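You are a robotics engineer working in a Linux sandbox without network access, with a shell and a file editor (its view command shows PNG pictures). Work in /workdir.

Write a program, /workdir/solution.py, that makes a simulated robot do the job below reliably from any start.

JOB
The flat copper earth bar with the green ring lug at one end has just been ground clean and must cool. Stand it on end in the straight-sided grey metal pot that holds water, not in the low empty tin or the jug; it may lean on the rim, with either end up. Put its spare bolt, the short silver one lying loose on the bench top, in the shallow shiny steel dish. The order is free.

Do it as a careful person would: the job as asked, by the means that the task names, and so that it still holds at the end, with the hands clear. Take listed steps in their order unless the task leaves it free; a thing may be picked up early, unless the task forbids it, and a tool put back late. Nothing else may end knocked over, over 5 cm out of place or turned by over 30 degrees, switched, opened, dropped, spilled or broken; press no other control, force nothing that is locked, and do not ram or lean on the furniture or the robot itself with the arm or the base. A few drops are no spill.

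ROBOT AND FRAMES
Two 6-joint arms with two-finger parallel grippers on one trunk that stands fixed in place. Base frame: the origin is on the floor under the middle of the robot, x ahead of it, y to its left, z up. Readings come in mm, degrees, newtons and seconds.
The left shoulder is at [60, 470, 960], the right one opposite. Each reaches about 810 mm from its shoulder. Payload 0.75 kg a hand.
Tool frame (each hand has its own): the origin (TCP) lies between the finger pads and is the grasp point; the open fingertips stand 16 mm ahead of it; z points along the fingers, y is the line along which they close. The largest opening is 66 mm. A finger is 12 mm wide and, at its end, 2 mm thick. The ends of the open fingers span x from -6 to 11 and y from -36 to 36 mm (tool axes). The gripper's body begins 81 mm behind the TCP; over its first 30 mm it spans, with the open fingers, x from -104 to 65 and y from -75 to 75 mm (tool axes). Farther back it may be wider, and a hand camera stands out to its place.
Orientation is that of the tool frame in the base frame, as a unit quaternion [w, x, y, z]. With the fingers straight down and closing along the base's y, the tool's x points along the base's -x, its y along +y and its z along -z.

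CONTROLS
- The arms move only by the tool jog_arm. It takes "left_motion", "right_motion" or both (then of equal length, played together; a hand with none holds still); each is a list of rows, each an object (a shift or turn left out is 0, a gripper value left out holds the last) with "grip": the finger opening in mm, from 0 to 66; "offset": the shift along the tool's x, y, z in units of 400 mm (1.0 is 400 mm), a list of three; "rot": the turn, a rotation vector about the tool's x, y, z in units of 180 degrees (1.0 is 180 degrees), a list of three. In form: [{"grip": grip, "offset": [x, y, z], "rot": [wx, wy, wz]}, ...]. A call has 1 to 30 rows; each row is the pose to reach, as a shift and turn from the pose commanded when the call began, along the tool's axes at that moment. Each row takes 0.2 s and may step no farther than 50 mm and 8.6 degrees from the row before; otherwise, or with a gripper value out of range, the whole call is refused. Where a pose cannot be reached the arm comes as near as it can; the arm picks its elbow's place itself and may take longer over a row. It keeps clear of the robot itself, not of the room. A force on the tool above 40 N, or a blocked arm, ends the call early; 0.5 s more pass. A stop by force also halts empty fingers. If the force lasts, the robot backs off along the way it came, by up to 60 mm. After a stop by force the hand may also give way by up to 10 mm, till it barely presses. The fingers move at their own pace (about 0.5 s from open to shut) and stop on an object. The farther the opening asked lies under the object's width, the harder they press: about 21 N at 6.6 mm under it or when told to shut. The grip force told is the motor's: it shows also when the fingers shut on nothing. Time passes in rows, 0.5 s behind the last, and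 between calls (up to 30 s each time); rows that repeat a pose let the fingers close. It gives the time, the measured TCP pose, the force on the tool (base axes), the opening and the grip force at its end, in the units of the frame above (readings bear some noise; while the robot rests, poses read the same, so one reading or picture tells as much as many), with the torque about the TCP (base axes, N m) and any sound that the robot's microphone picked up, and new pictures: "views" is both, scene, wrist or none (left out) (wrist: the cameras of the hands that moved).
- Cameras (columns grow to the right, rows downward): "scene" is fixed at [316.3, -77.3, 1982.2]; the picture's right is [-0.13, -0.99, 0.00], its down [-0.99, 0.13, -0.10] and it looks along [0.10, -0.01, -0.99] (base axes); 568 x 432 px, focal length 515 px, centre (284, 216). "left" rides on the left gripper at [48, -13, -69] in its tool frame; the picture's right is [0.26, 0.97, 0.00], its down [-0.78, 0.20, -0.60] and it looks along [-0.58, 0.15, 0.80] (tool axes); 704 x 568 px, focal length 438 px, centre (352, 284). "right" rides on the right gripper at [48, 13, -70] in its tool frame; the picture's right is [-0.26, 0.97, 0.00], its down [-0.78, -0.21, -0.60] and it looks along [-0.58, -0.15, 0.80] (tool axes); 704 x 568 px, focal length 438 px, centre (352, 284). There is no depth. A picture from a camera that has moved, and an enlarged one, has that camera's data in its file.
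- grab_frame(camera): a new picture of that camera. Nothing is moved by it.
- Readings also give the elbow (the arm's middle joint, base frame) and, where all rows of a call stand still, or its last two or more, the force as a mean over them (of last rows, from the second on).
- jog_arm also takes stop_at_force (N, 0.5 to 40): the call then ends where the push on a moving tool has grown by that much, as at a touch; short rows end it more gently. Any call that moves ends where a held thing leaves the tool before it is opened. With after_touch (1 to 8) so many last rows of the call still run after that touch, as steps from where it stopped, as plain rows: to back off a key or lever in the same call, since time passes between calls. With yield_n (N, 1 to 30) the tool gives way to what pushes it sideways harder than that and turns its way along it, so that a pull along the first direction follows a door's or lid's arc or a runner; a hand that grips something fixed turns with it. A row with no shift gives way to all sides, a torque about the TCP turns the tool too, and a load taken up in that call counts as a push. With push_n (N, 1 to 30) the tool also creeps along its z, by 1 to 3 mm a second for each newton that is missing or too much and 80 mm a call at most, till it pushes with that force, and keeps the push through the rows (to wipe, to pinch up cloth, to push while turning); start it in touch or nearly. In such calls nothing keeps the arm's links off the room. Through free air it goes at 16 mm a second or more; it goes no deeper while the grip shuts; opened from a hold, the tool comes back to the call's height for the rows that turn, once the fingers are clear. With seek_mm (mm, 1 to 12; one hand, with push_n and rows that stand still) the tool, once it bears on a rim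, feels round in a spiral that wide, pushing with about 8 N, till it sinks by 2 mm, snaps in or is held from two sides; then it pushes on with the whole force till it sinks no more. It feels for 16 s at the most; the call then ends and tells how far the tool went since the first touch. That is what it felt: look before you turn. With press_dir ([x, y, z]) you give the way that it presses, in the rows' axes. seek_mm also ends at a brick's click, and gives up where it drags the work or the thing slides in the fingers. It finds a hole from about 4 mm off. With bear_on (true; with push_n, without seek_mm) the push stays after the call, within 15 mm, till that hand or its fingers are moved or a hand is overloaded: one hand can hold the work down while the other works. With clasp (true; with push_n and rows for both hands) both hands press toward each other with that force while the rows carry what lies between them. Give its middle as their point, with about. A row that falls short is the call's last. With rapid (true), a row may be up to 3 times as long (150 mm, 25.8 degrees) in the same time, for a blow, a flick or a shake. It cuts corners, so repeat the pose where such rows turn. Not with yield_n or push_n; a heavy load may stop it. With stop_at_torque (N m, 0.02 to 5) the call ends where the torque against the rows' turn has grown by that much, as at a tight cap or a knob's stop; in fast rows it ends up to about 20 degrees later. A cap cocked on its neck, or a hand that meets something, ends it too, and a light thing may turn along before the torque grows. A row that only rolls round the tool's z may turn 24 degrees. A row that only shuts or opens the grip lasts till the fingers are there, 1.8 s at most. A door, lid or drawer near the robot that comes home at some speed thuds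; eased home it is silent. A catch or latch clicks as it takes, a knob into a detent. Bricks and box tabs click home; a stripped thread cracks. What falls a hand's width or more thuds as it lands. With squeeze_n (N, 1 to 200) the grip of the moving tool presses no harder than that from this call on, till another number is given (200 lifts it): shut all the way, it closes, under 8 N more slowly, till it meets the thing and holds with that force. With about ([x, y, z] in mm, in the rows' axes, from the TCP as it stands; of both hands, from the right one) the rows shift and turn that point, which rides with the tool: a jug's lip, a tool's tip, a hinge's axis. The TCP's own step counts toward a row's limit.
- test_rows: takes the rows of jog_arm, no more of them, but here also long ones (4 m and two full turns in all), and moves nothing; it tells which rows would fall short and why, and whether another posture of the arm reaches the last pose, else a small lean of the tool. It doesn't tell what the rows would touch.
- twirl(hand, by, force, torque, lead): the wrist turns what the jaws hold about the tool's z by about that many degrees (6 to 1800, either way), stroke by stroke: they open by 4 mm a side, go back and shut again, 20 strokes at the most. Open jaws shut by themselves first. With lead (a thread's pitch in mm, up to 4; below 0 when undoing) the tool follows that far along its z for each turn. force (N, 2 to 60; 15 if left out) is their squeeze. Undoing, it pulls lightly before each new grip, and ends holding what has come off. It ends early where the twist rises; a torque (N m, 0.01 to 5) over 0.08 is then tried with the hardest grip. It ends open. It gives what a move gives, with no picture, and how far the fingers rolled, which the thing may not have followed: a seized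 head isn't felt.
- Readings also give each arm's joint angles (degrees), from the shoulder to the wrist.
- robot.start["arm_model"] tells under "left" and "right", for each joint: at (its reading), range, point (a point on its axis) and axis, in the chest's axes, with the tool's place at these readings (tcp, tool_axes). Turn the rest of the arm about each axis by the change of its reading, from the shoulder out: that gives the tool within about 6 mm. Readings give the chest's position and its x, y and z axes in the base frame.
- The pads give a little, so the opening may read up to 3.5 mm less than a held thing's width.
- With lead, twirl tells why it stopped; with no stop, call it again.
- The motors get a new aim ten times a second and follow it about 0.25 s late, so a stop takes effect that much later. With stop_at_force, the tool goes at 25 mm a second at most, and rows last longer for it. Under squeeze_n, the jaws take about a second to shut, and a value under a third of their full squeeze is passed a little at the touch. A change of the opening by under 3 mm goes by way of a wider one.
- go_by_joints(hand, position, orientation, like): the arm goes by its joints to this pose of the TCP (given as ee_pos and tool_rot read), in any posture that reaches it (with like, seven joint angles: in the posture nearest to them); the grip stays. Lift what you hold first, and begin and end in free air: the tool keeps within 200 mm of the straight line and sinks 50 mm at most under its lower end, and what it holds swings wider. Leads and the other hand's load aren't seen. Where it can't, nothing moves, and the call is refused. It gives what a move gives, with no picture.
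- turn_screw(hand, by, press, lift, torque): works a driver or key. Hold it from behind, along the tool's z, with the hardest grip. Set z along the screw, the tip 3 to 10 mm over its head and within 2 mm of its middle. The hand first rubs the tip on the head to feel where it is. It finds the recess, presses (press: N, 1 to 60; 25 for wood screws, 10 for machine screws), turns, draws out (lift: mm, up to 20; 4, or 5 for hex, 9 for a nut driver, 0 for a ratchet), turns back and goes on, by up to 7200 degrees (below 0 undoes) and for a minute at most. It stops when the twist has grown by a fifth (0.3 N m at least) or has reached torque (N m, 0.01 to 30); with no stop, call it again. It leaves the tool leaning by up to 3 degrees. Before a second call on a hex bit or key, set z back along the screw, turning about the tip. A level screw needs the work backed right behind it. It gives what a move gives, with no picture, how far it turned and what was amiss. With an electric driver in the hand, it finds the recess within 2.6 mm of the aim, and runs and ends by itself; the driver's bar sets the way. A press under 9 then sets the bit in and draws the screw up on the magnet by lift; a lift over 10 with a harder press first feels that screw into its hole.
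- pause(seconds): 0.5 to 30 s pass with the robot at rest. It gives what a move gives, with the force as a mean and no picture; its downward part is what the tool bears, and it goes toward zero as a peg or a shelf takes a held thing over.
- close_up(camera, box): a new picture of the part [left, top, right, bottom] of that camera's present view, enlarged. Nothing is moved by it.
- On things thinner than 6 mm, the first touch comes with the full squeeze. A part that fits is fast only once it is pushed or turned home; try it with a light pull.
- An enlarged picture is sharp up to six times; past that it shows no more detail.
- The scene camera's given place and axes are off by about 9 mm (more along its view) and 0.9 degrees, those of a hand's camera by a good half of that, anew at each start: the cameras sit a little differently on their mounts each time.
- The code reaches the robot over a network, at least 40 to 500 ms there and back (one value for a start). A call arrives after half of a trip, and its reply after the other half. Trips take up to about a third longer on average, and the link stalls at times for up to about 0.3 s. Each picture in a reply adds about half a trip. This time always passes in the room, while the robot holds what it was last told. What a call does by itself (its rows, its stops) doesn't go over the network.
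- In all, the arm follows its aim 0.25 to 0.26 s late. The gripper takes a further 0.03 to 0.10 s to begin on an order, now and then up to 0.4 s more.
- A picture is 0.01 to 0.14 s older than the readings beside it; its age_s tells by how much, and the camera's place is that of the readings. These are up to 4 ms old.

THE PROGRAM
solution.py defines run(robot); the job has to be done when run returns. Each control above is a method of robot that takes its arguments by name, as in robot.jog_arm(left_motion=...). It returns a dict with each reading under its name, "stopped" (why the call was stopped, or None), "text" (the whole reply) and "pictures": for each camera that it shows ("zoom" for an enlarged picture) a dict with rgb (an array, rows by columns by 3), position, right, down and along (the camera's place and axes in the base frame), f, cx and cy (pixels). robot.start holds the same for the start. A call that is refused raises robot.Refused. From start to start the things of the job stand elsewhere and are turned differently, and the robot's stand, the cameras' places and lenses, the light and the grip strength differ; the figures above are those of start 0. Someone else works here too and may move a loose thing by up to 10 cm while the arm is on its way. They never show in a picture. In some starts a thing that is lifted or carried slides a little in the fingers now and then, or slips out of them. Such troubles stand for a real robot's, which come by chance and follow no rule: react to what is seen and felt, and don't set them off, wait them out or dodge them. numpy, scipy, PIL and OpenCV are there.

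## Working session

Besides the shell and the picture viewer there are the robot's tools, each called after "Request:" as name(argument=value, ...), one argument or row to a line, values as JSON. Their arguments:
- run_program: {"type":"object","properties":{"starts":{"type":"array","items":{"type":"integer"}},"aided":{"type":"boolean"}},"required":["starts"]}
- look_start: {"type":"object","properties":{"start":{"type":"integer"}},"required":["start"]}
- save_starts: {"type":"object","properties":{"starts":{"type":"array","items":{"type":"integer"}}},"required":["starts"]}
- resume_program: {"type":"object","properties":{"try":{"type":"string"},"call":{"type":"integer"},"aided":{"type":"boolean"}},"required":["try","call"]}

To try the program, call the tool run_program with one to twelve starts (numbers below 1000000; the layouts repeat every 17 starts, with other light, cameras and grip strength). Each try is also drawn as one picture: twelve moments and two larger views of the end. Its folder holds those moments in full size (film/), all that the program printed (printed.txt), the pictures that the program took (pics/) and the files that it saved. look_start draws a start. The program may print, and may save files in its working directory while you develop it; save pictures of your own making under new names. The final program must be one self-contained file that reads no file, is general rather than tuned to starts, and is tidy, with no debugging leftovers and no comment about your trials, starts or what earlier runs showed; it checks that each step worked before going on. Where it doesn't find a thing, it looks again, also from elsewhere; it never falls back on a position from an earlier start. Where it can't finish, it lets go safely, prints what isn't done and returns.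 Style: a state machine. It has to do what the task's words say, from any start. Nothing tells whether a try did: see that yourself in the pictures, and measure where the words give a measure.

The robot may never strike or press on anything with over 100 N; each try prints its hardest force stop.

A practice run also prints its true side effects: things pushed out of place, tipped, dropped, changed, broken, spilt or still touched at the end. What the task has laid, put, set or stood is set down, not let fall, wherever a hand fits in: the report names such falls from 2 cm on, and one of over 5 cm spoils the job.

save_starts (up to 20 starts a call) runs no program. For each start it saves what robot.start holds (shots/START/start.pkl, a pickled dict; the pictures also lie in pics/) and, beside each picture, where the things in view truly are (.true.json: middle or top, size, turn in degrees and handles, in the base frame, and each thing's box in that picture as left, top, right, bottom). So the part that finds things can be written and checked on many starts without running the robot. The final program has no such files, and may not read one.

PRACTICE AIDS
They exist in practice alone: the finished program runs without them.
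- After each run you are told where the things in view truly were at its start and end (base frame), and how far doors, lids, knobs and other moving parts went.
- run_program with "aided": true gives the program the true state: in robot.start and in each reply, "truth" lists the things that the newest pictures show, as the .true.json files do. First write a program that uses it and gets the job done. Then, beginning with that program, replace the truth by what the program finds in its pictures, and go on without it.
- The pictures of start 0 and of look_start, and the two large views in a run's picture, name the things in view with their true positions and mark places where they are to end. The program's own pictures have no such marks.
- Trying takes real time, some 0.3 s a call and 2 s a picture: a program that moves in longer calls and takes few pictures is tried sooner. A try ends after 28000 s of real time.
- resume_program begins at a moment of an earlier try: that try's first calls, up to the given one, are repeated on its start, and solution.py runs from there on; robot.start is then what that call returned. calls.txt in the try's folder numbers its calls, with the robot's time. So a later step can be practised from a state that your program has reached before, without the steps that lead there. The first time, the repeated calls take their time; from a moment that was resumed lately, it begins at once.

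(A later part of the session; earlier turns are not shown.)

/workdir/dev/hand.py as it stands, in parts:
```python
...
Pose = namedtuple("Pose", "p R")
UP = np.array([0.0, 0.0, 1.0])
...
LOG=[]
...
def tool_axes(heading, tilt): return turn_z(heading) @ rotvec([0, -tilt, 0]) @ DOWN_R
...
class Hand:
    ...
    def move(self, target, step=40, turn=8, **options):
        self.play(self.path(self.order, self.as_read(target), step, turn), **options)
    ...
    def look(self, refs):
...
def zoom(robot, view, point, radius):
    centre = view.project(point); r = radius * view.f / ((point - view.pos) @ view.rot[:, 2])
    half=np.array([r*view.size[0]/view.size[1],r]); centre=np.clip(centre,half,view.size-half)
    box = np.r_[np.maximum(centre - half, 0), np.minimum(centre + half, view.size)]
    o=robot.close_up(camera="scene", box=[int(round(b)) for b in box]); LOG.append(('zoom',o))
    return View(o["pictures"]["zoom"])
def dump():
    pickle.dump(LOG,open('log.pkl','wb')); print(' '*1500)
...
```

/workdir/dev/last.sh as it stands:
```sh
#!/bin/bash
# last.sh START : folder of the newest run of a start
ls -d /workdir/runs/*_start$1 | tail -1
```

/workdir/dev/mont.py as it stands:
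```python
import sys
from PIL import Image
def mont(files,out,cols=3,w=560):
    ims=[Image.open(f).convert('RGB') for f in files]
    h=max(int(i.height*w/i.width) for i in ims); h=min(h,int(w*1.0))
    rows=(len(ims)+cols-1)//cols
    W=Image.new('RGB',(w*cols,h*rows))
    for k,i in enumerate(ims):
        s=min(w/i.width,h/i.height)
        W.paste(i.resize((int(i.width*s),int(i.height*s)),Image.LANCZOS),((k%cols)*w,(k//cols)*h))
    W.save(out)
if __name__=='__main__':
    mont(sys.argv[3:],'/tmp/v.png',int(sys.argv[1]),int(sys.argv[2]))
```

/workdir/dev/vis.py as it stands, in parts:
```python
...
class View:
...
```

```bash
cd /workdir; for s in 5 13; do d=$(dev/last.sh $s); cut -c1-150 $d/printed.txt | grep -v "^step" | head -34; done; python3 /workdir/dev/mont.py 4 420 $(ls $(dev/last.sh 5)/pics/*_left.png | tail -6 | sed -n '1p;2p;4p;6p') $(ls $(dev/last.sh 13)/pics/*_left.png | tail -6| sed -n '1p;2p;4p;6p')
```

```text
{'ring': array([433.5, 290.7, 860. ]), 'yaw': np.float64(0.9044857184184654), 'centre': array([478.9, 348.5, 860. ]), 'contrast': np.float32(0.1574783
over     t=7 true=[ 447.3  309.4 1013.1] lag=[-0.1  1.   3.1] F=[0.5, -0.4, 6.1] w=66.3 gf=0.1 q=[22. 12. 84.  1. 84. 74.] []
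mount [ 5.3 -4.1 -5.1] 0.94
  reg [ 4.6 -2.4  5.3] [-3.2  0.6 -0.5] [(95, 78, 0.87), (118, 116, 0.5), (118, 113, 0.29)] pose [ 451.9  307.  1018.4]
near     t=11 true=[447.9 305.8 929.2] lag=[ 0.7 -2.4  5.8] F=[1.4, 0.2, 6.0] w=36.0 gf=0.0 q=[ 38.  16. 102. -35.  67. 105.] []
  reg [-0.  -1.  -0.2] [-3.7  2.1  0.4] [(157, 151, 0.65), (197, 190, 0.26), (202, 180, 0.18)] pose [443.3 307.2 923.7]
close    t=14 true=[447.1 308.4 892.5] lag=[ 0.5 -2.2  6. ] F=[2.1, -1.4, 5.8] w=36.0 gf=0.0 q=[ 38.  19. 104. -39.  63. 110.] []
  reg [-1.  -1.  -0.9] [-3.2  1.7  0.4] [(226, 209, 0.72), (203, 193, 0.35), (207, 162, 0.24)] pose [446.1 308.4 891.8]
6        t=17 true=[446.4 306.4 883.9] lag=[-0.3 -4.   5.6] F=[-0.1, -0.3, 5.7] w=36.0 gf=0.1 q=[ 38.  20. 105. -39.  62. 110.] []
  reg [-0.8 -0.9 -2.5] [-2.9  1.6  0.3] [(223, 201, 0.76), (224, 201, 0.39), (220, 165, 0.29)] pose [446.6 306.5 882.3]
off [-0.7 -1.7 -2.1]
     tip height 1.9383826353958966
     tip height 1.8383044741445929
shut     t=26 true=[446.5 307.6 880.1] lag=[-0.4 -2.9  7.4] F=[-5.1, -1.2, 12.1] w=33.6 gf=4.0 q=[ 38.  20. 105. -39.  62. 110.] []
lift     t=28 true=[444.3 310.6 909.7] lag=[ -2.6   0.1 -13. ] F=[0.1, 0.0, -9.2] w=19.2 gf=0.0 q=[ 38.  18. 102. -37.  67. 105.] []
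{'centre': [472.0, 347.0, 862.0], 'yaw': -128.0, 'tilt': 0, 'foot_top_z': [860.0, 864.0]}
lift     t=29 true=[444.  311.3 949.2] lag=[ -2.9   0.8 -13.5] F=[0.2, 0.4, -9.0] w=0.3 gf=13.4 q=[ 38.  14.  99. -36.  73. 101.] []
{'centre': [472.0, 347.0, 862.0], 'yaw': -128.0, 'tilt': 0, 'foot_top_z': [860.0, 864.0]}
lift     t=31 true=[445.3 310.2 984.9] lag=[ -1.6  -0.3 -12.8] F=[0.4, -0.6, -8.3] w=0.3 gf=14.0 q=[ 38.  12.  95. -35.  78.  97.] []
{'centre': [472.0, 347.0, 862.0], 'yaw': -128.0, 'tilt': 0, 'foot_top_z': [860.0, 864.0]}
lift     t=32 true=[ 446.1  309.4 1018.4] lag=[ -0.8  -1.1 -14.3] F=[0.6, -0.8, -8.0] w=0.3 gf=13.8 q=[ 38.  11.  90. -34.  83.  94.] []
{'centre': [472.0, 347.0, 862.0], 'yaw': -128.0, 'tilt': 0, 'foot_top_z': [860.0, 864.0]}
lift     t=33 true=[ 446.7  309.7 1049.5] lag=[ -0.2  -0.8 -13.2] F=[0.3, -0.8, -7.5] w=0.3 gf=14.0 q=[ 38.  10.  85. -34.  88.  90.] []
{'centre': [472.0, 347.0, 862.0], 'yaw': -128.0, 'tilt': 0, 'foot_top_z': [860.0, 864.0]}
hard     t=34 true=[ 446.6  309.6 1050. ] lag=[ -0.3  -0.9 -12.7] F=[1.4, -0.6, -6.7] w=0.3 gf=14.2 q=[ 38.  10.  85. -34.  88.  90.] []
{'centre': [472.0, 347.0, 862.0], 'yaw': -128.0, 'tilt': 0, 'foot_top_z': [860.0, 864.0]}
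turn     t=36 true=[ 444.5  309.3 1081.4] lag=[-2.9  0.9  1.4] F=[-16.2, 8.3, -9.4] w=0.3 gf=13.6 q=[26. 10. 72. -8. 96. 77.] []
{'centre': [472.0, 347.0, 862.0], 'yaw': -128.0, 'tilt': 0, 'foot_top_z': [860.0, 864.0]}
                                                                                                                                                      
{'ring': array([462. , 324.6, 860. ]), 'yaw': np.float64(5.718744354796995), 'centre': array([524.1, 285.3, 860. ]), 'contrast': np.float32(0.11402152
over     t=6 true=[ 483.5  308.8 1012.7] lag=[-6.9  2.1  2.7] F=[-16.2, 5.3, -4.6] w=66.0 gf=0.1 q=[ 21.  19.  73.   0.  88. -12.] []
mount [ 0.5 -3.   2.7] 0.81
  reg [  1.5 -36.4  -5.2] [1.6 1.6 2.9] [(172, 150, 1.6), (198, 181, 0.44), (188, 169, 0.25)] pose [ 485.   272.4 1007.5]
near     t=12 true=[488.7 304.1 913.8] lag=[-1.4 -2.7 -9.5] F=[14.7, -3.1, -2.7] w=35.9 gf=0.1 q=[ 11.   8. 114.  26.  33. -43.] []
  reg [  1.8 -40.7  -4.1] [-0.3  3.   1.3] [(187, 181, 0.43), (239, 236, 0.18), (223, 210, 0.15)] pose [489.  299.8 914.9]
close    t=15 true=[491.7 307.4 902.1] lag=[ 0.1 -2.2  0.3] F=[7.8, 0.1, 1.4] w=35.9 gf=0.0 q=[ 11.   8. 119.  27.  23. -44.] []
  reg [  2.  -41.7  -4. ] [-0.8  2.8  1.2] [(258, 246, 0.37), (209, 200, 0.18), (228, 203, 0.13)] pose [491.9 306.4 902.2]
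6        t=18 true=[489.1 306.6 890.2] lag=[-1.  -2.4  6.1] F=[1.5, 1.8, 6.3] w=35.9 gf=0.2 q=[ 12.   9. 120.  26.  22. -44.] []
  reg [  2.2 -41.4  -3.1] [-0.8  2.8  1.3] [(221, 207, 0.55), (200, 193, 0.32), (216, 178, 0.21)] pose [489.3 306.9 891.1]
off [-0.9  0.1  6.8]
     tip height 10.076744361154852
     tip height 7.175844319440216
     tip height 5.376469717226314
     tip height 2.9756046096960063
     tip height 2.176780217488954
     tip height 0.07676036660177488
     tip height -0.02092382684418226
shut     t=30 true=[490.1 303.4 878.1] lag=[-0.2 -5.9  7.1] F=[-8.7, 0.4, 5.0] w=17.6 gf=6.6 q=[ 12.  10. 120.  29.  20. -46.] []
lift     t=32 true=[485.7 309.  904.1] lag=[ -4.6  -0.3 -16.9] F=[0.2, 0.6, -10.4] w=17.7 gf=6.9 q=[ 12.   7. 117.  20.  28. -38.] []
{'centre': [516.0, 329.0, 880.0], 'yaw': 148.0, 'tilt': 12, 'foot_top_z': [860.0, 899.0]}
lift     t=34 true=[487.  308.8 944.4] lag=[ -3.3  -0.5 -16.6] F=[1.3, -0.2, -11.4] w=17.6 gf=7.1 q=[ 12.   4. 113.  16.  36. -34.] []
{'centre': [513.0, 332.0, 907.0], 'yaw': 149.0, 'tilt': 32, 'foot_top_z': [860.0, 954.0]}
lift     t=35 true=[488.1 308.8 979.3] lag=[ -2.2  -0.5 -16.7] F=[2.3, -1.1, -10.8] w=17.6 gf=7.1 q=[ 11.   1. 109.  14.  42. -31.] []
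{'centre': [510.0, 335.0, 937.0], 'yaw': 149.0, 'tilt': 41, 'foot_top_z': [878.0, 995.0]}
lift     t=37 true=[ 489.1  309.1 1015.1] lag=[ -1.2  -0.2 -15.9] F=[0.8, 0.0, -9.6] w=17.6 gf=6.7 q=[ 11.  -1. 104.  13.  49. -29.] []
{'centre': [511.0, 335.0, 972.0], 'yaw': 149.0, 'tilt': 42, 'foot_top_z': [913.0, 1031.0]}
lift     t=38 true=[ 490.6  308.9 1045.3] lag=[  0.3  -0.4 -15.7] F=[1.6, 0.0, -10.3] w=17.6 gf=5.5 q=[ 11.  -2.  99.  12.  54. -27.] []
{'centre': [513.0, 336.0, 1002.0], 'yaw': 149.0, 'tilt': 43, 'foot_top_z': [943.0, 1062.0]}
hard     t=40 true=[ 490.3  309.4 1048.2] lag=[ -0.    0.1 -12.8] F=[9.7, -1.7, -2.6] w=17.1 gf=28.2 q=[ 11.  -2.  99.  12.  54. -27.] []
{'centre': [513.0, 336.0, 1005.0], 'yaw': 149.0, 'tilt': 42, 'foot_top_z': [946.0, 1064.0]}
turn     t=41 true=[ 489.3  308.1 1078.9] lag=[-1.1  1.4 -1.1] F=[-16.7, 5.0, -10.4] w=17.1 gf=28.3 q=[ 15.  12.  71.   1.  90. -19.] []
{'centre': [496.0, 347.0, 1030.0], 'yaw': 153.0, 'tilt': 65, 'foot_top_z': [951.0, 1109.0]}
                                                                                                                                                      
```

View /tmp/v.png

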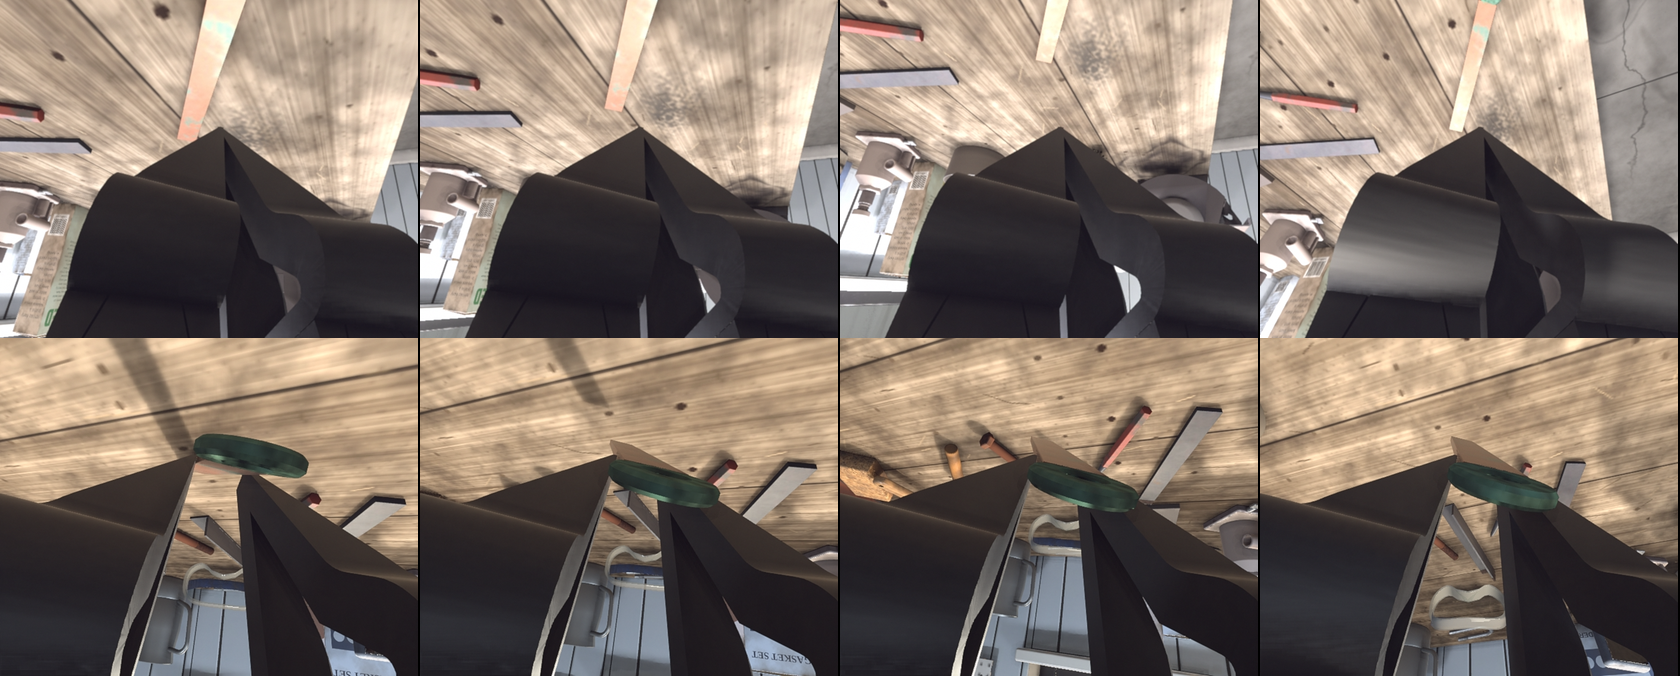

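```bash
cd /workdir/dev; cat > x6.py <<'E'
def run(robot):
    T={t['name']:np.array(t['centre']) for t in robot.start['truth']}
    LOG.append(('truth',robot.start['truth']))
    L,R=Hand(robot,'left'),Hand(robot,'right')
    L.move(Pose(np.array([280,490,1160.]),tool_axes(0,0)),tag='park')
    R.move(Pose(np.array([280,-490,1160.]),tool_axes(0,0)),tag='park')
    d=robot.grab_frame(camera='scene');LOG.append(('scene',d));sc=View(d['pictures']['scene'])
    refs=[sc]+[zoom(robot,sc,T[n],r) for n,r in(('copper earth bar',160),('quench pot',160),('steel parts dish',160),('bolt',110))]
    R.move(Pose(T['bolt']*[1,1,0]+UP*1000,tool_axes(0.3,0)),tag='bolt',views='wrist');R.look(refs)
    R.move(Pose(T['steel parts dish']*[1,1,0]+UP*1010,tool_axes(0.5,0)),grip=10,tag='dish',views='wrist');R.look(refs)
    R.move(Pose(np.array([280,-490,1160.]),tool_axes(0,0)),tag='park')
    L.move(Pose(T['copper earth bar']*[1,1,0]+UP*1030,tool_axes(-0.3,0)),tag='bar',views='wrist');L.look(refs)
    L.move(Pose(T['quench pot']*[1,1,0]+UP*1130,tool_axes(-0.7,-0.1)),grip=18,tag='pot',views='wrist');L.look(refs)
    dump()
E
cat vis.py det.py hand.py x6.py > ../solution.py
```

```text
(no output)
```

Request:
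run_program(
  starts=[17,18,19,20,21,22,23,24,25],
  aided=true,
)

```text
start 17: the program ran to its end; ended at 35 s after 12 calls; force stops 0; side effects: none; picture: runs/008_start17/film.png
truly, at the start (base frame, mm): copper earth bar middle [446.0, 260.0, 862.0], turned -99.0 degrees; quench pot middle [419.0, 110.0, 910.0], turned 179.0 degrees; bolt middle [558.0, -374.0, 868.0], turned -58.0 degrees; steel parts dish middle [450.0, -179.0, 881.0], turned 133.0 degrees
truly, at the end (base frame, mm): copper earth bar middle [446.0, 260.0, 862.0], turned -99.0 degrees; quench pot middle [419.0, 110.0, 910.0], turned 179.0 degrees; bolt middle [558.0, -374.0, 868.0], turned -58.0 degrees; steel parts dish middle [450.0, -179.0, 881.0], turned 133.0 degrees; vice jaw middle [357.0, -585.0, 930.0], slid to 0.0 (shut 0.0, open 80.0); vice screw bar middle [283.0, -585.0, 906.0], turned to 0.0 degrees (shut 0.0, open 200.0); wheel dresser middle [701.0, 99.0, 869.0], turned -29.0 degrees; long rusty bolt middle [705.0, 218.0, 870.0], turned 18.0 degrees; tool drawer middle [533.0, 87.0, 753.0], slid to 0.0 (shut 0.0, open 320.0); centre punch middle [685.0, 350.0, 866.0], turned -32.0 degrees; sanding block middle [675.0, -75.0, 875.0], turned -32.0 degrees; angle iron offcut middle [755.0, 275.0, 872.0], turned 7.0 degrees
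truly, parts that move: vice jaw slides from 0 (shut) to 80 (open) mm: 0 at the start, 0 to 0 on the way, 0 at the end; vice screw bar turns from 0 (shut) to 200 (open) degrees: 0 at the start, 0 to 0 on the way, 0 at the end; rag drawer slides from 0 (shut) to 320 (open) mm: 0 at the start, 0 to 0 on the way, 0 at the end; tool drawer slides from 0 (shut) to 320 (open) mm: 0 at the start, 0 to 0 on the way, 0 at the end
, -8.9] w=9.8 gf=0.0 q=[37. 29. 58.  0. 95.  8.] []
  reg [-0.7 -4.5 -1.3] [ 1.5 -0.7 -0.1] [(125, 110, 0.59), (149, 138, 0.23), (166, 156, 0.12)] pose [ 451.1 -180.7 1007.5]
park     t=25 true=[ 281.6 -489.7 1154.8] lag=[ 1.6  0.3 -5.2] F=[0.5, 0.9, -9.3] w=9.8 gf=0.1 q=[ -3. -22.  93.  -1. 110.  -4.] []
bar      t=28 true=[ 442.7  262.1 1033.2] lag=[-3.3  2.1  3.2] F=[-13.7, 9.4, -6.1] w=65.9 gf=0.0 q=[28. 15. 75.  1. 90. 11.] []
mount [-1.3  2.1  7.6] 0.91
  reg [-0.3 -5.3  2. ] [-3.   2.4 -2. ] [(206, 190, 1.17), (224, 212, 0.54), (222, 197, 0.23)] pose [ 442.4  256.8 1035.2]
pot      t=35 true=[ 426.2  151.1 1109. ] lag=[  7.2  41.1 -21. ] F=[-12.4, 10.8, -7.6] w=18.3 gf=0.1 q=[ 41.  40.  18.  -2. 125.   8.] ['left hand out of reach, approached as far as the arm can: row 4 (row 4: joint 5 at its end (1 is at the shoulder); short by 13.0 mm and 2.0 degrees)']
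  reg [ 1.  -0.8  2.2] [-2.1  2.9 -3.8] [(240, 214, 1.85), (198, 167, 0.69), (193, 162, 0.21)] pose [ 427.5  155.6 1109.2]

start 18: the program ran to its end; ended at 31 s after 12 calls; force stops 0; side effects: none; picture: runs/008_start18/film.png
truly, at the start (base frame, mm): copper earth bar middle [564.0, 330.0, 862.0], turned -16.0 degrees; quench pot middle [562.0, 137.0, 910.0], turned -164.0 degrees; bolt middle [442.0, -196.0, 868.0], turned 171.0 degrees; steel parts dish middle [508.0, -70.0, 881.0], turned -27.0 degrees
truly, at the end (base frame, mm): copper earth bar middle [564.0, 330.0, 862.0], turned -16.0 degrees; quench pot middle [562.0, 137.0, 910.0], turned -164.0 degrees; bolt middle [442.0, -196.0, 868.0], turned 171.0 degrees; steel parts dish middle [508.0, -70.0, 881.0], turned -27.0 degrees; long rusty bolt middle [755.0, 268.0, 870.0], turned 18.0 degrees; centre punch middle [735.0, 400.0, 866.0], turned -32.0 degrees; vice screw bar middle [333.0, -535.0, 906.0], turned to 0.0 degrees (shut 0.0, open 200.0); vice jaw middle [408.0, -535.0, 930.0], slid to 0.0 (shut 0.0, open 80.0); wheel dresser middle [751.0, 150.0, 869.0], turned -29.0 degrees; flat steel bar middle [785.0, 465.0, 863.0], turned -18.0 degrees; sanding block middle [725.0, -25.0, 875.0], turned -32.0 degrees; wire brush middle [840.0, 55.0, 880.0], turned 9.0 degrees; safety goggles middle [995.0, 270.0, 897.0], turned -104.0 degrees
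truly, parts that move: vice screw bar turns from 0 (shut) to 200 (open) degrees: 0 at the start, 0 to 0 on the way, 0 at the end; rag drawer slides from 0 (shut) to 320 (open) mm: 0 at the start, 0 to 0 on the way, 0 at the end; tool drawer slides from 0 (shut) to 320 (open) mm: 0 at the start, 0 to 0 on the way, 0 at the end; vice jaw slides from 0 (shut) to 80 (open) mm: 0 at the start, 0 to 0 on the way, 0 at the end
 3: the arm is stretched; short by 14.0 mm and 1.0 degrees)']
  reg [ 12.  -20.   -2.6] [-0.6  1.4  1.2] [(99, 86, 2.5), (146, 117, 1.34), (136, 98, 0.37)] pose [ 487.7 -121.6 1003. ]
park     t=23 true=[ 238.1 -525.7 1152.3] lag=[-41.9 -35.7  -7.7] F=[2.3, -0.8, -6.9] w=9.7 gf=0.1 q=[-14. -32. 101.   2. 112.  -9.] []
bar      t=26 true=[ 562.2  332.9 1031.5] lag=[-1.8  2.9  1.5] F=[-28.0, 9.2, -11.0] w=66.1 gf=0.0 q=[ 15.  38.  39.   1. 104.  -2.] []
mount [ 1.6  6.6 -2.4] 0.9
  reg [  6.1 -12.2   0.3] [ 1.1 -2.4  2.9] [(79, 61, 1.31), (105, 100, 0.34), (109, 104, 0.24)] pose [ 568.3  320.7 1031.8]
pot      t=31 true=[ 567.7  291.4 1046.5] lag=[  5.7 154.4 -83.5] F=[-9.2, 4.8, -2.5] w=18.2 gf=0.0 q=[ 18.  48.  15.   1. 118.  -3.] ['left hand out of reach, approached as far as the arm can: row 2 (row 2: the arm is stretched; short by 37.0 mm and 4.0 degrees)']
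  reg [ 10.8 -14.6  12.3] [ 0.2 -4.8  3.1] [(118, 111, 1.32), (116, 114, 0.46), (115, 111, 0.22)] pose [ 572.4  289.  1058.5]

start 19: the program ran to its end; ended at 32 s after 12 calls; force stops 0; side effects: none; picture: runs/008_start19/film.png
truly, at the start (base frame, mm): copper earth bar middle [486.0, 226.0, 862.0], turned 2.0 degrees; quench pot middle [549.0, 103.0, 910.0], turned -175.0 degrees; bolt middle [482.0, -366.0, 868.0], turned 81.0 degrees; steel parts dish middle [470.0, -163.0, 881.0], turned -37.0 degrees; vice jaw middle [358.0, -585.0, 930.0], slid to 0.0 (shut 0.0, open 80.0)
truly, at the end (base frame, mm): copper earth bar middle [486.0, 226.0, 862.0], turned 2.0 degrees; quench pot middle [549.0, 103.0, 910.0], turned -175.0 degrees; bolt middle [482.0, -366.0, 868.0], turned 81.0 degrees; steel parts dish middle [470.0, -163.0, 881.0], turned -37.0 degrees; vice jaw middle [358.0, -585.0, 930.0], slid to 0.0 (shut 0.0, open 80.0); vice screw bar middle [283.0, -585.0, 906.0], turned to 0.0 degrees (shut 0.0, open 200.0); long rusty bolt middle [705.0, 218.0, 870.0], turned 18.0 degrees; wheel dresser middle [701.0, 100.0, 869.0], turned -29.0 degrees; centre punch middle [685.0, 350.0, 866.0], turned -32.0 degrees; angle iron offcut middle [755.0, 275.0, 872.0], turned 7.0 degrees; tool drawer middle [533.0, 87.0, 753.0], slid to 0.0 (shut 0.0, open 320.0); sanding block middle [675.0, -75.0, 875.0], turned -32.0 degrees; flat steel bar middle [735.0, 415.0, 863.0], turned -18.0 degrees; wire brush middle [790.0, 5.0, 880.0], turned 9.0 degrees; safety goggles middle [945.0, 220.0, 897.0], turned -104.0 degrees
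truly, parts that move: vice jaw slides from 0 (shut) to 80 (open) mm: 0 at the start, 0 to 0 on the way, 0 at the end; vice screw bar turns from 0 (shut) to 200 (open) degrees: 0 at the start, 0 to 0 on the way, 0 at the end; rag drawer slides from 0 (shut) to 320 (open) mm: 0 at the start, 0 to 0 on the way, 0 at the end; tool drawer slides from 0 (shut) to 320 (open) mm: 0 at the start, 0 to 0 on the way, 0 at the end
3.9  2.8] F=[-17.8, -14.4, -7.0] w=10.3 gf=0.0 q=[37. 32. 54. -1. 93. 11.] []
  reg [ 3.2 -6.4  4.3] [-0.8  1.9  2.5] [(95, 72, 0.67), (121, 104, 0.29), (131, 128, 0.16)] pose [ 471.2 -166.9 1012.7]
park     t=23 true=[ 282.8 -488.  1155.5] lag=[ 2.8  2.  -4.5] F=[5.5, 0.3, -0.8] w=10.3 gf=0.0 q=[ -4. -24.  96.   2. 107.  -2.] []
bar      t=26 true=[ 478.9  229.2 1030.1] lag=[-7.1  3.2  0.1] F=[-16.4, 9.4, -6.7] w=65.9 gf=0.1 q=[30. 26. 60.  1. 95. 13.] []
mount [ 5.6 -4.6 -5.9] 0.56
  reg [-0.3  1.9  9.3] [-7.1  2.1  3.5] [(120, 87, 2.36), (114, 105, 0.72), (132, 123, 0.41)] pose [ 478.6  231.1 1039.4]
pot      t=32 true=[ 500.1  194.7 1056.6] lag=[-48.9  91.7 -73.4] F=[6.6, -4.0, 1.5] w=17.7 gf=0.0 q=[ 32.  49.  15.  -1. 120.   8.] ['left hand out of reach, approached as far as the arm can: row 2 (row 2: the arm is stretched; short by 22.0 mm and 4.0 degrees)']
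  reg [ 6.1  1.7 30.3] [-8.9 -1.4  1.2] [(114, 102, 2.08), (122, 104, 0.62), (111, 102, 0.31)] pose [ 506.5  194.5 1077.6]

start 20: the program ran to its end; ended at 29 s after 12 calls; force stops 0; side effects: none; picture: runs/008_start20/film.png
truly, at the start (base frame, mm): copper earth bar middle [482.0, 346.0, 862.0], turned -81.0 degrees; quench pot middle [431.0, 102.0, 910.0], turned -115.0 degrees; bolt middle [454.0, -349.0, 868.0], turned 175.0 degrees; steel parts dish middle [502.0, -61.0, 881.0], turned 167.0 degrees
truly, at the end (base frame, mm): copper earth bar middle [482.0, 346.0, 862.0], turned -81.0 degrees; quench pot middle [431.0, 102.0, 910.0], turned -115.0 degrees; bolt middle [454.0, -349.0, 868.0], turned 175.0 degrees; steel parts dish middle [502.0, -61.0, 881.0], turned 167.0 degrees; vice screw bar middle [283.0, -585.0, 906.0], turned to 0.0 degrees (shut 0.0, open 200.0); vice jaw middle [357.0, -585.0, 930.0], slid to 0.0 (shut 0.0, open 80.0); long rusty bolt middle [705.0, 218.0, 870.0], turned 18.0 degrees; wheel dresser middle [701.0, 99.0, 869.0], turned -29.0 degrees; centre punch middle [685.0, 350.0, 866.0], turned -32.0 degrees; tool drawer middle [533.0, 87.0, 753.0], slid to 0.0 (shut 0.0, open 320.0); angle iron offcut middle [755.0, 275.0, 872.0], turned 7.0 degrees; sanding block middle [675.0, -75.0, 875.0], turned -32.0 degrees; flat steel bar middle [735.0, 415.0, 863.0], turned -18.0 degrees
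truly, parts that move: stone cover turns from 0 (shut) to 85 (open) degrees: 0 at the start, 0 to 0 on the way, 0 at the end; vice jaw slides from 0 (shut) to 80 (open) mm: 0 at the start, 0 to 0 on the way, 0 at the end; vice screw bar turns from 0 (shut) to 200 (open) degrees: 0 at the start, 0 to 0 on the way, 0 at the end; rag drawer slides from 0 (shut) to 320 (open) mm: 0 at the start, 0 to 0 on the way, 0 at the end; tool drawer slides from 0 (shut) to 320 (open) mm: 0 at the start, 0 to 0 on the way, 0 at the end; grinder drawer slides from 0 (shut) to 320 (open) mm: 0 at the start, 0 to 0 on the way, 0 at the end
ched; short by 8.0 mm and 0.0 degrees)']
  reg [-11.8  -6.   -1.7] [ 0.1 -0.6 -1.9] [(128, 104, 2.76), (139, 98, 0.88), (113, 95, 0.27)] pose [ 489.  -145.5 1006.9]
park     t=22 true=[ 233.4 -559.5 1147.4] lag=[-46.6 -69.5 -12.6] F=[1.4, 1.0, -9.1] w=10.2 gf=0.1 q=[-25. -26.  98.   1. 110. -23.] []
bar      t=24 true=[ 477.4  346.6 1029.6] lag=[-4.6  0.6 -0.4] F=[-17.4, 5.4, -7.2] w=65.8 gf=0.1 q=[16. 15. 76.  1. 90. -1.] []
mount [-8.6 -1.2  8.2] 0.95
  reg [ -7.8 -16.   -2.7] [-0.1 -1.4 -1.9] [(197, 188, 1.26), (229, 223, 0.58), (259, 244, 0.34)] pose [ 469.6  330.6 1026.9]
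pot      t=28 true=[ 445.1  174.5 1101.2] lag=[ 14.1  72.5 -28.8] F=[-18.2, 12.3, -11.5] w=17.9 gf=0.1 q=[ 35.  40.  20.   1. 124.   4.] ['left hand out of reach, approached as far as the arm can: row 5 (row 5: joint 5 at its end (1 is at the shoulder); short by 5.0 mm and 0.0 degrees)']
  reg [ -8.4 -15.1  -0.1] [-1.3 -2.1 -1.5] [(180, 134, 1.66), (172, 152, 0.66), (169, 153, 0.34)] pose [ 444.5  175.4 1103.8]

start 21: the program ran to its end; ended at 30 s after 12 calls; force stops 0; side effects: none; picture: runs/008_start21/film.png
truly, at the start (base frame, mm): copper earth bar middle [418.0, 295.0, 862.0], turned 62.0 degrees; quench pot middle [346.0, 72.0, 910.0], turned -86.0 degrees; bolt middle [434.0, -267.0, 868.0], turned 110.0 degrees; steel parts dish middle [373.0, -125.0, 881.0], turned 176.0 degrees; sanding block middle [625.0, -75.0, 875.0], turned -32.0 degrees
truly, at the end (base frame, mm): copper earth bar middle [418.0, 295.0, 862.0], turned 62.0 degrees; quench pot middle [346.0, 72.0, 910.0], turned -86.0 degrees; bolt middle [434.0, -267.0, 868.0], turned 110.0 degrees; steel parts dish middle [373.0, -125.0, 881.0], turned 176.0 degrees; vice jaw middle [308.0, -585.0, 930.0], slid to 0.0 (shut 0.0, open 80.0); vice screw bar middle [233.0, -585.0, 906.0], turned to 0.0 degrees (shut 0.0, open 200.0); sanding block middle [625.0, -75.0, 875.0], turned -32.0 degrees; long rusty bolt middle [655.0, 218.0, 870.0], turned 18.0 degrees; centre punch middle [635.0, 350.0, 866.0], turned -32.0 degrees
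truly, parts that move: vice jaw slides from 0 (shut) to 80 (open) mm: 0 at the start, 0 to 0 on the way, 0 at the end; vice screw bar turns from 0 (shut) to 200 (open) degrees: 0 at the start, 0 to 0 on the way, 0 at the end; rag drawer slides from 0 (shut) to 320 (open) mm: 0 at the start, 0 to 0 on the way, 0 at the end; tool drawer slides from 0 (shut) to 320 (open) mm: 0 at the start, 0 to 0 on the way, 0 at the end
11.3, -12.0, -6.0] w=10.1 gf=0.0 q=[44. 17. 77.  2. 85. 14.] []
  reg [-0.4 23.2 -0.2] [-1.6 -0.5 -1.3] [(116, 80, 2.22), (122, 107, 0.66), (130, 116, 0.29)] pose [ 375.9 -129.5 1012.9]
park     t=21 true=[ 280.3 -491.8 1153.1] lag=[ 0.3 -1.8 -6.9] F=[1.2, 0.1, -8.0] w=10.1 gf=0.1 q=[-14. -21.  94.   3. 110. -15.] []
bar      t=23 true=[ 414.5  299.1 1030.3] lag=[-3.5  4.1  0.3] F=[-13.2, 5.3, -6.1] w=66.2 gf=0.1 q=[26.  7. 87.  0. 86.  8.] []
mount [2.7 7.3 1.7] 0.74
  reg [ 1.8 35.9  6.3] [ 1.8  2.4 -1.7] [(70, 53, 1.7), (80, 79, 0.85), (73, 65, 0.57)] pose [ 416.3  335.  1036.6]
pot      t=30 true=[ 365.7  111.2 1111.1] lag=[ 19.7  39.2 -18.9] F=[-7.5, 10.8, -16.7] w=18.5 gf=0.0 q=[ 52.  42.  15.   1. 123.  18.] ['left hand out of reach, approached as far as the arm can: row 7 (row 7: joint 5 at its end (1 is at the shoulder); short by 15.0 mm and 1.0 degrees)']
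  reg [ 0.7 39.5 -3. ] [ 3.7  2.3 -2.2] [(175, 152, 1.73), (125, 100, 0.8), (102, 96, 0.26)] pose [ 364.6  114.8 1101.8]

start 22: the program ran to its end; ended at 31 s after 12 calls; force stops 0; side effects: none; picture: runs/008_start22/film.png
truly, at the start (base frame, mm): copper earth bar middle [473.0, 347.0, 862.0], turned -128.0 degrees; quench pot middle [396.0, 110.0, 910.0], turned -6.0 degrees; bolt middle [418.0, -252.0, 868.0], turned -169.0 degrees; steel parts dish middle [447.0, -136.0, 881.0], turned 95.0 degrees
truly, at the end (base frame, mm): copper earth bar middle [473.0, 347.0, 862.0], turned -128.0 degrees; quench pot middle [396.0, 110.0, 910.0], turned -6.0 degrees; bolt middle [418.0, -252.0, 868.0], turned -169.0 degrees; steel parts dish middle [447.0, -136.0, 881.0], turned 95.0 degrees; vice jaw middle [358.0, -635.0, 930.0], slid to 0.0 (shut 0.0, open 80.0); vice screw bar middle [283.0, -635.0, 906.0], turned to 0.0 degrees (shut 0.0, open 200.0); long rusty bolt middle [705.0, 168.0, 870.0], turned 18.0 degrees; centre punch middle [685.0, 300.0, 866.0], turned -32.0 degrees; wheel dresser middle [701.0, 50.0, 869.0], turned -29.0 degrees; tool drawer middle [533.0, 37.0, 753.0], slid to 0.0 (shut 0.0, open 320.0); angle iron offcut middle [755.0, 225.0, 872.0], turned 7.0 degrees; flat steel bar middle [735.0, 365.0, 863.0], turned -18.0 degrees
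truly, parts that move: vice jaw slides from 0 (shut) to 80 (open) mm: 0 at the start, 0 to 0 on the way, 0 at the end; vice screw bar turns from 0 (shut) to 200 (open) degrees: 0 at the start, 0 to 0 on the way, 0 at the end; rag drawer slides from 0 (shut) to 320 (open) mm: 0 at the start, 0 to 0 on the way, 0 at the end; tool drawer slides from 0 (shut) to 320 (open) mm: 0 at the start, 0 to 0 on the way, 0 at the end; jack release valve turns from 0 (shut) to 180 (open) degrees: 0 at the start, 0 to 0 on the way, 0 at the end
.6] w=10.1 gf=0.0 q=[39. 31. 53. -2. 94. 14.] []
  reg [-12.3  11.1  -2.6] [0.6 2.2 3.8] [(150, 109, 0.82), (137, 125, 0.54), (164, 150, 0.4)] pose [ 447.3 -141.6 1010.8]
park     t=23 true=[ 285.  -491.7 1151.3] lag=[ 5.  -1.7 -8.7] F=[1.7, 0.2, -7.4] w=10.1 gf=0.1 q=[ -8. -20.  93.   1. 107.  -5.] []
bar      t=25 true=[ 469.   348.9 1031.5] lag=[-4.   1.9  1.5] F=[-14.8, 4.3, -5.7] w=66.3 gf=0.0 q=[16. 13. 78.  1. 89. -0.] []
mount [ 0.5 -0.7  7. ] 0.92
  reg [-13.3   8.1  -0.5] [-2.4 -0.1  0.1] [(206, 195, 1.2), (244, 239, 0.52), (246, 220, 0.27)] pose [ 455.7  357.  1031. ]
pot      t=31 true=[ 409.7  171.9 1111. ] lag=[ 13.7  61.9 -19. ] F=[-7.9, 7.4, -4.8] w=18.4 gf=0.0 q=[ 40.  38.  21.  -0. 125.   6.] ['left hand out of reach, approached as far as the arm can: row 6 (row 6: joint 5 at its end (1 is at the shoulder); short by 29.0 mm and 3.0 degrees)']
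  reg [-12.    7.7   4.3] [-3.1 -0.1 -1.1] [(231, 222, 1.63), (219, 179, 0.91), (199, 173, 0.36)] pose [ 411.   171.5 1115.8]

start 23: the program ran to its end; ended at 26 s after 12 calls; force stops 0; side effects: none; picture: runs/008_start23/film.png
truly, at the start (base frame, mm): copper earth bar middle [418.0, 309.0, 862.0], turned -104.0 degrees; quench pot middle [435.0, 54.0, 910.0], turned -6.0 degrees; bolt middle [514.0, -375.0, 868.0], turned 134.0 degrees; steel parts dish middle [398.0, -220.0, 881.0], turned 119.0 degrees; tool drawer middle [483.0, 37.0, 753.0], slid to 0.0 (shut 0.0, open 320.0)
truly, at the end (base frame, mm): copper earth bar middle [418.0, 309.0, 862.0], turned -104.0 degrees; quench pot middle [435.0, 54.0, 910.0], turned -6.0 degrees; bolt middle [514.0, -375.0, 868.0], turned 134.0 degrees; steel parts dish middle [398.0, -220.0, 881.0], turned 119.0 degrees; vice jaw middle [307.0, -635.0, 930.0], slid to 0.0 (shut 0.0, open 80.0); vice screw bar middle [233.0, -635.0, 906.0], turned to 0.0 degrees (shut 0.0, open 200.0); long rusty bolt middle [655.0, 168.0, 870.0], turned 18.0 degrees; wheel dresser middle [651.0, 49.0, 869.0], turned -29.0 degrees; centre punch middle [635.0, 300.0, 866.0], turned -32.0 degrees; angle iron offcut middle [705.0, 225.0, 872.0], turned 7.0 degrees; flat steel bar middle [685.0, 365.0, 863.0], turned -18.0 degrees; sanding block middle [625.0, -125.0, 875.0], turned -32.0 degrees; wire brush middle [740.0, -45.0, 880.0], turned 9.0 degrees; rag drawer middle [482.0, -418.0, 753.0], slid to 0.0 (shut 0.0, open 320.0)
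truly, parts that move: tool drawer slides from 0 (shut) to 320 (open) mm: 0 at the start, 0 to 0 on the way, 0 at the end; vice jaw slides from 0 (shut) to 80 (open) mm: 0 at the start, 0 to 0 on the way, 0 at the end; vice screw bar turns from 0 (shut) to 200 (open) degrees: 0 at the start, 0 to 0 on the way, 0 at the end; rag drawer slides from 0 (shut) to 320 (open) mm: 0 at the start, 0 to 0 on the way, 0 at the end
5] w=9.2 gf=0.1 q=[38. 17. 80. -1. 83. 12.] []
  reg [-10.2 -19.9   3.2] [-1.   1.9  2. ] [(72, 61, 0.8), (90, 85, 0.41), (115, 104, 0.27)] pose [ 399.6 -220.2  995.5]
park     t=19 true=[ 284.7 -489.8 1151.3] lag=[ 4.7  0.2 -8.7] F=[1.6, 0.0, -9.2] w=9.2 gf=0.1 q=[ -1. -21.  95.   2. 106.   1.] []
bar      t=21 true=[ 412.7  310.3 1028.9] lag=[-5.3  1.3 -1.1] F=[-11.7, 5.3, -5.0] w=66.2 gf=0.1 q=[24.  6. 89.  1. 86.  7.] []
mount [  8.7  -0.  -10.6] 0.93
  reg [-12.  -13.7  -0.2] [ 2.   0.8 -0.9] [(237, 232, 1.49), (237, 232, 0.69), (220, 198, 0.44)] pose [ 400.7  296.6 1028.7]
pot      t=25 true=[ 426.   136.3 1095.5] lag=[ -9.   82.3 -34.5] F=[-11.3, 8.9, -7.0] w=18.1 gf=0.0 q=[ 40.  42.  18.   2. 123.   8.] ['left hand out of reach, approached as far as the arm can: row 5 (row 5: joint 5 at its end (1 is at the shoulder); short by 11.0 mm and 1.0 degrees)']
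  reg [-12.8 -12.3  -5.8] [ 2.7  1.4 -0.3] [(180, 169, 1.93), (194, 171, 1.1), (188, 150, 0.41)] pose [ 425.2  137.7 1089.9]

start 24: the program ran to its end; ended at 29 s after 12 calls; force stops 0; side effects: none; picture: runs/008_start24/film.png
truly, at the start (base frame, mm): copper earth bar middle [365.0, 197.0, 862.0], turned 36.0 degrees; quench pot middle [363.0, 6.0, 910.0], turned -161.0 degrees; bolt middle [509.0, -392.0, 868.0], turned -102.0 degrees; steel parts dish middle [465.0, -148.0, 881.0], turned -177.0 degrees; sanding block middle [625.0, -125.0, 875.0], turned -32.0 degrees; tool drawer middle [483.0, 37.0, 753.0], slid to 0.0 (shut 0.0, open 320.0)
truly, at the end (base frame, mm): copper earth bar middle [365.0, 197.0, 862.0], turned 36.0 degrees; quench pot middle [363.0, 6.0, 910.0], turned -161.0 degrees; bolt middle [509.0, -392.0, 868.0], turned -102.0 degrees; steel parts dish middle [465.0, -148.0, 881.0], turned -177.0 degrees; vice jaw middle [308.0, -635.0, 930.0], slid to 0.0 (shut 0.0, open 80.0); vice screw bar middle [233.0, -635.0, 906.0], turned to 0.0 degrees (shut 0.0, open 200.0); wheel dresser middle [651.0, 50.0, 869.0], turned -29.0 degrees; sanding block middle [625.0, -125.0, 875.0], turned -32.0 degrees; centre punch middle [635.0, 300.0, 866.0], turned -32.0 degrees; angle iron offcut middle [705.0, 225.0, 872.0], turned 7.0 degrees
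truly, parts that move: tool drawer slides from 0 (shut) to 320 (open) mm: 0 at the start, 0 to 0 on the way, 0 at the end; vice jaw slides from 0 (shut) to 80 (open) mm: 0 at the start, 0 to 0 on the way, 0 at the end; vice screw bar turns from 0 (shut) to 200 (open) degrees: 0 at the start, 0 to 0 on the way, 0 at the end
.7, -8.9] w=9.7 gf=0.0 q=[ 36.  38.  41.   2. 102.  10.] []
  reg [ -1.2  10.9 -31. ] [-5.8 -3.2  2. ] [(95, 59, 4.58), (116, 86, 2.1), (123, 56, 1.84)] pose [ 475.2 -142.4  982.9]
park     t=22 true=[ 283.9 -493.8 1151.3] lag=[ 3.9 -3.8 -8.7] F=[1.1, 0.0, -7.1] w=9.7 gf=0.0 q=[-14. -17.  84.   6. 118.  -9.] []
bar      t=24 true=[ 360.6  200.2 1034.2] lag=[-4.4  3.2  4.2] F=[-10.7, 11.6, -5.2] w=66.1 gf=0.0 q=[42.  9. 84.  0. 87. 25.] []
mount [4.2 3.3 6.2] 0.95
  reg [-8.2  7.4  3.3] [ 0.4  0.1 -0.3] [(99, 65, 1.23), (117, 114, 0.56), (116, 104, 0.26)] pose [ 352.4  207.6 1037.5]
pot      t=29 true=[ 361.7   87.9 1095.3] lag=[ -1.3  81.9 -34.7] F=[-6.1, 7.7, -1.7] w=18.0 gf=0.0 q=[ 51.  43.  16.   2. 123.  21.] ['left hand out of reach, approached as far as the arm can: row 4 (row 4: joint 5 at its end (1 is at the shoulder); short by 16.0 mm and 2.0 degrees)']
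  reg [-6.7  5.5  1.4] [ 0.2  0.3 -0.1] [(157, 130, 2.34), (136, 111, 0.49), (117, 111, 0.24)] pose [ 363.2   86.  1093.4]

start 25: the program ran to its end; ended at 28 s after 12 calls; force stops 0; side effects: none; picture: runs/008_start25/film.png
truly, at the start (base frame, mm): copper earth bar middle [385.0, 432.0, 862.0], turned 77.0 degrees; quench pot middle [374.0, 223.0, 910.0], turned 55.0 degrees; bolt middle [399.0, -288.0, 868.0], turned -80.0 degrees; steel parts dish middle [407.0, -32.0, 881.0], turned 59.0 degrees; vice jaw middle [308.0, -535.0, 930.0], slid to 0.0 (shut 0.0, open 80.0); vice screw bar middle [233.0, -535.0, 906.0], turned to 0.0 degrees (shut 0.0, open 200.0); tool drawer middle [483.0, 137.0, 753.0], slid to 0.0 (shut 0.0, open 320.0)
truly, at the end (base frame, mm): copper earth bar middle [385.0, 432.0, 862.0], turned 77.0 degrees; quench pot middle [374.0, 223.0, 910.0], turned 55.0 degrees; bolt middle [399.0, -288.0, 868.0], turned -80.0 degrees; steel parts dish middle [407.0, -32.0, 881.0], turned 59.0 degrees; vice jaw middle [308.0, -535.0, 930.0], slid to 0.0 (shut 0.0, open 80.0); vice screw bar middle [233.0, -535.0, 906.0], turned to 0.0 degrees (shut 0.0, open 200.0); long rusty bolt middle [655.0, 268.0, 870.0], turned 18.0 degrees; centre punch middle [635.0, 400.0, 866.0], turned -32.0 degrees; wheel dresser middle [651.0, 150.0, 869.0], turned -29.0 degrees; tool drawer middle [483.0, 137.0, 753.0], slid to 0.0 (shut 0.0, open 320.0); angle iron offcut middle [705.0, 325.0, 872.0], turned 7.0 degrees
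truly, parts that move: vice jaw slides from 0 (shut) to 80 (open) mm: 0 at the start, 0 to 0 on the way, 0 at the end; vice screw bar turns from 0 (shut) to 200 (open) degrees: 0 at the start, 0 to 0 on the way, 0 at the end; tool drawer slides from 0 (shut) to 320 (open) mm: 0 at the start, 0 to 0 on the way, 0 at the end; stone cover turns from 0 (shut) to 85 (open) degrees: 0 at the start, 0 to 0 on the way, 0 at the end; rag drawer slides from 0 (shut) to 320 (open) mm: 0 at the start, 0 to 0 on the way, 0 at the end; grinder drawer slides from 0 (shut) to 320 (open) mm: 0 at the start, 0 to 0 on the way, 0 at the end
8.3, -1.0] w=9.8 gf=0.3 q=[ 54.  54.  14.  -0. 112.  23.] ['right hand out of reach, approached as far as the arm can: row 8 (row 8: the arm is stretched; short by 25.0 mm and 1.0 degrees)']
  reg [ 21.6 -37.   -0.4] [-1.  -0.3 -3.4] [(86, 72, 1.56), (102, 82, 0.5), (131, 108, 0.23)] pose [ 409.2  -57.6 1001.8]
park     t=20 true=[ 272.9 -509.2 1154.9] lag=[ -7.1 -19.2  -5.1] F=[0.6, 0.4, -9.2] w=9.8 gf=0.0 q=[ -2. -28.  98.   1. 111.  -4.] []
bar      t=22 true=[ 384.3  432.8 1035.7] lag=[-0.7  0.8  5.7] F=[1.6, 0.4, 5.5] w=65.8 gf=0.1 q=[  6.  -6. 102.   1.  84. -11.] []
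mount [  1.9 -10.1   2.2] 0.88
  reg [ 22.9 -42.1  -4.3] [-0.7  2.4 -3.3] [(259, 249, 1.52), (239, 230, 0.58), (250, 218, 0.57)] pose [ 407.2  390.7 1031.4]
pot      t=28 true=[ 372.8  226.3 1131.9] lag=[-1.2  3.3  1.9] F=[-12.0, 8.7, -11.1] w=17.7 gf=0.1 q=[ 36.   3.  71.  -2. 109.  -1.] []
  reg [ 21.  -27.7  -3.4] [ 0.1  2.4 -4.1] [(193, 177, 1.76), (204, 197, 0.81), (192, 154, 0.53)] pose [ 370.9  240.7 1132.8]
```

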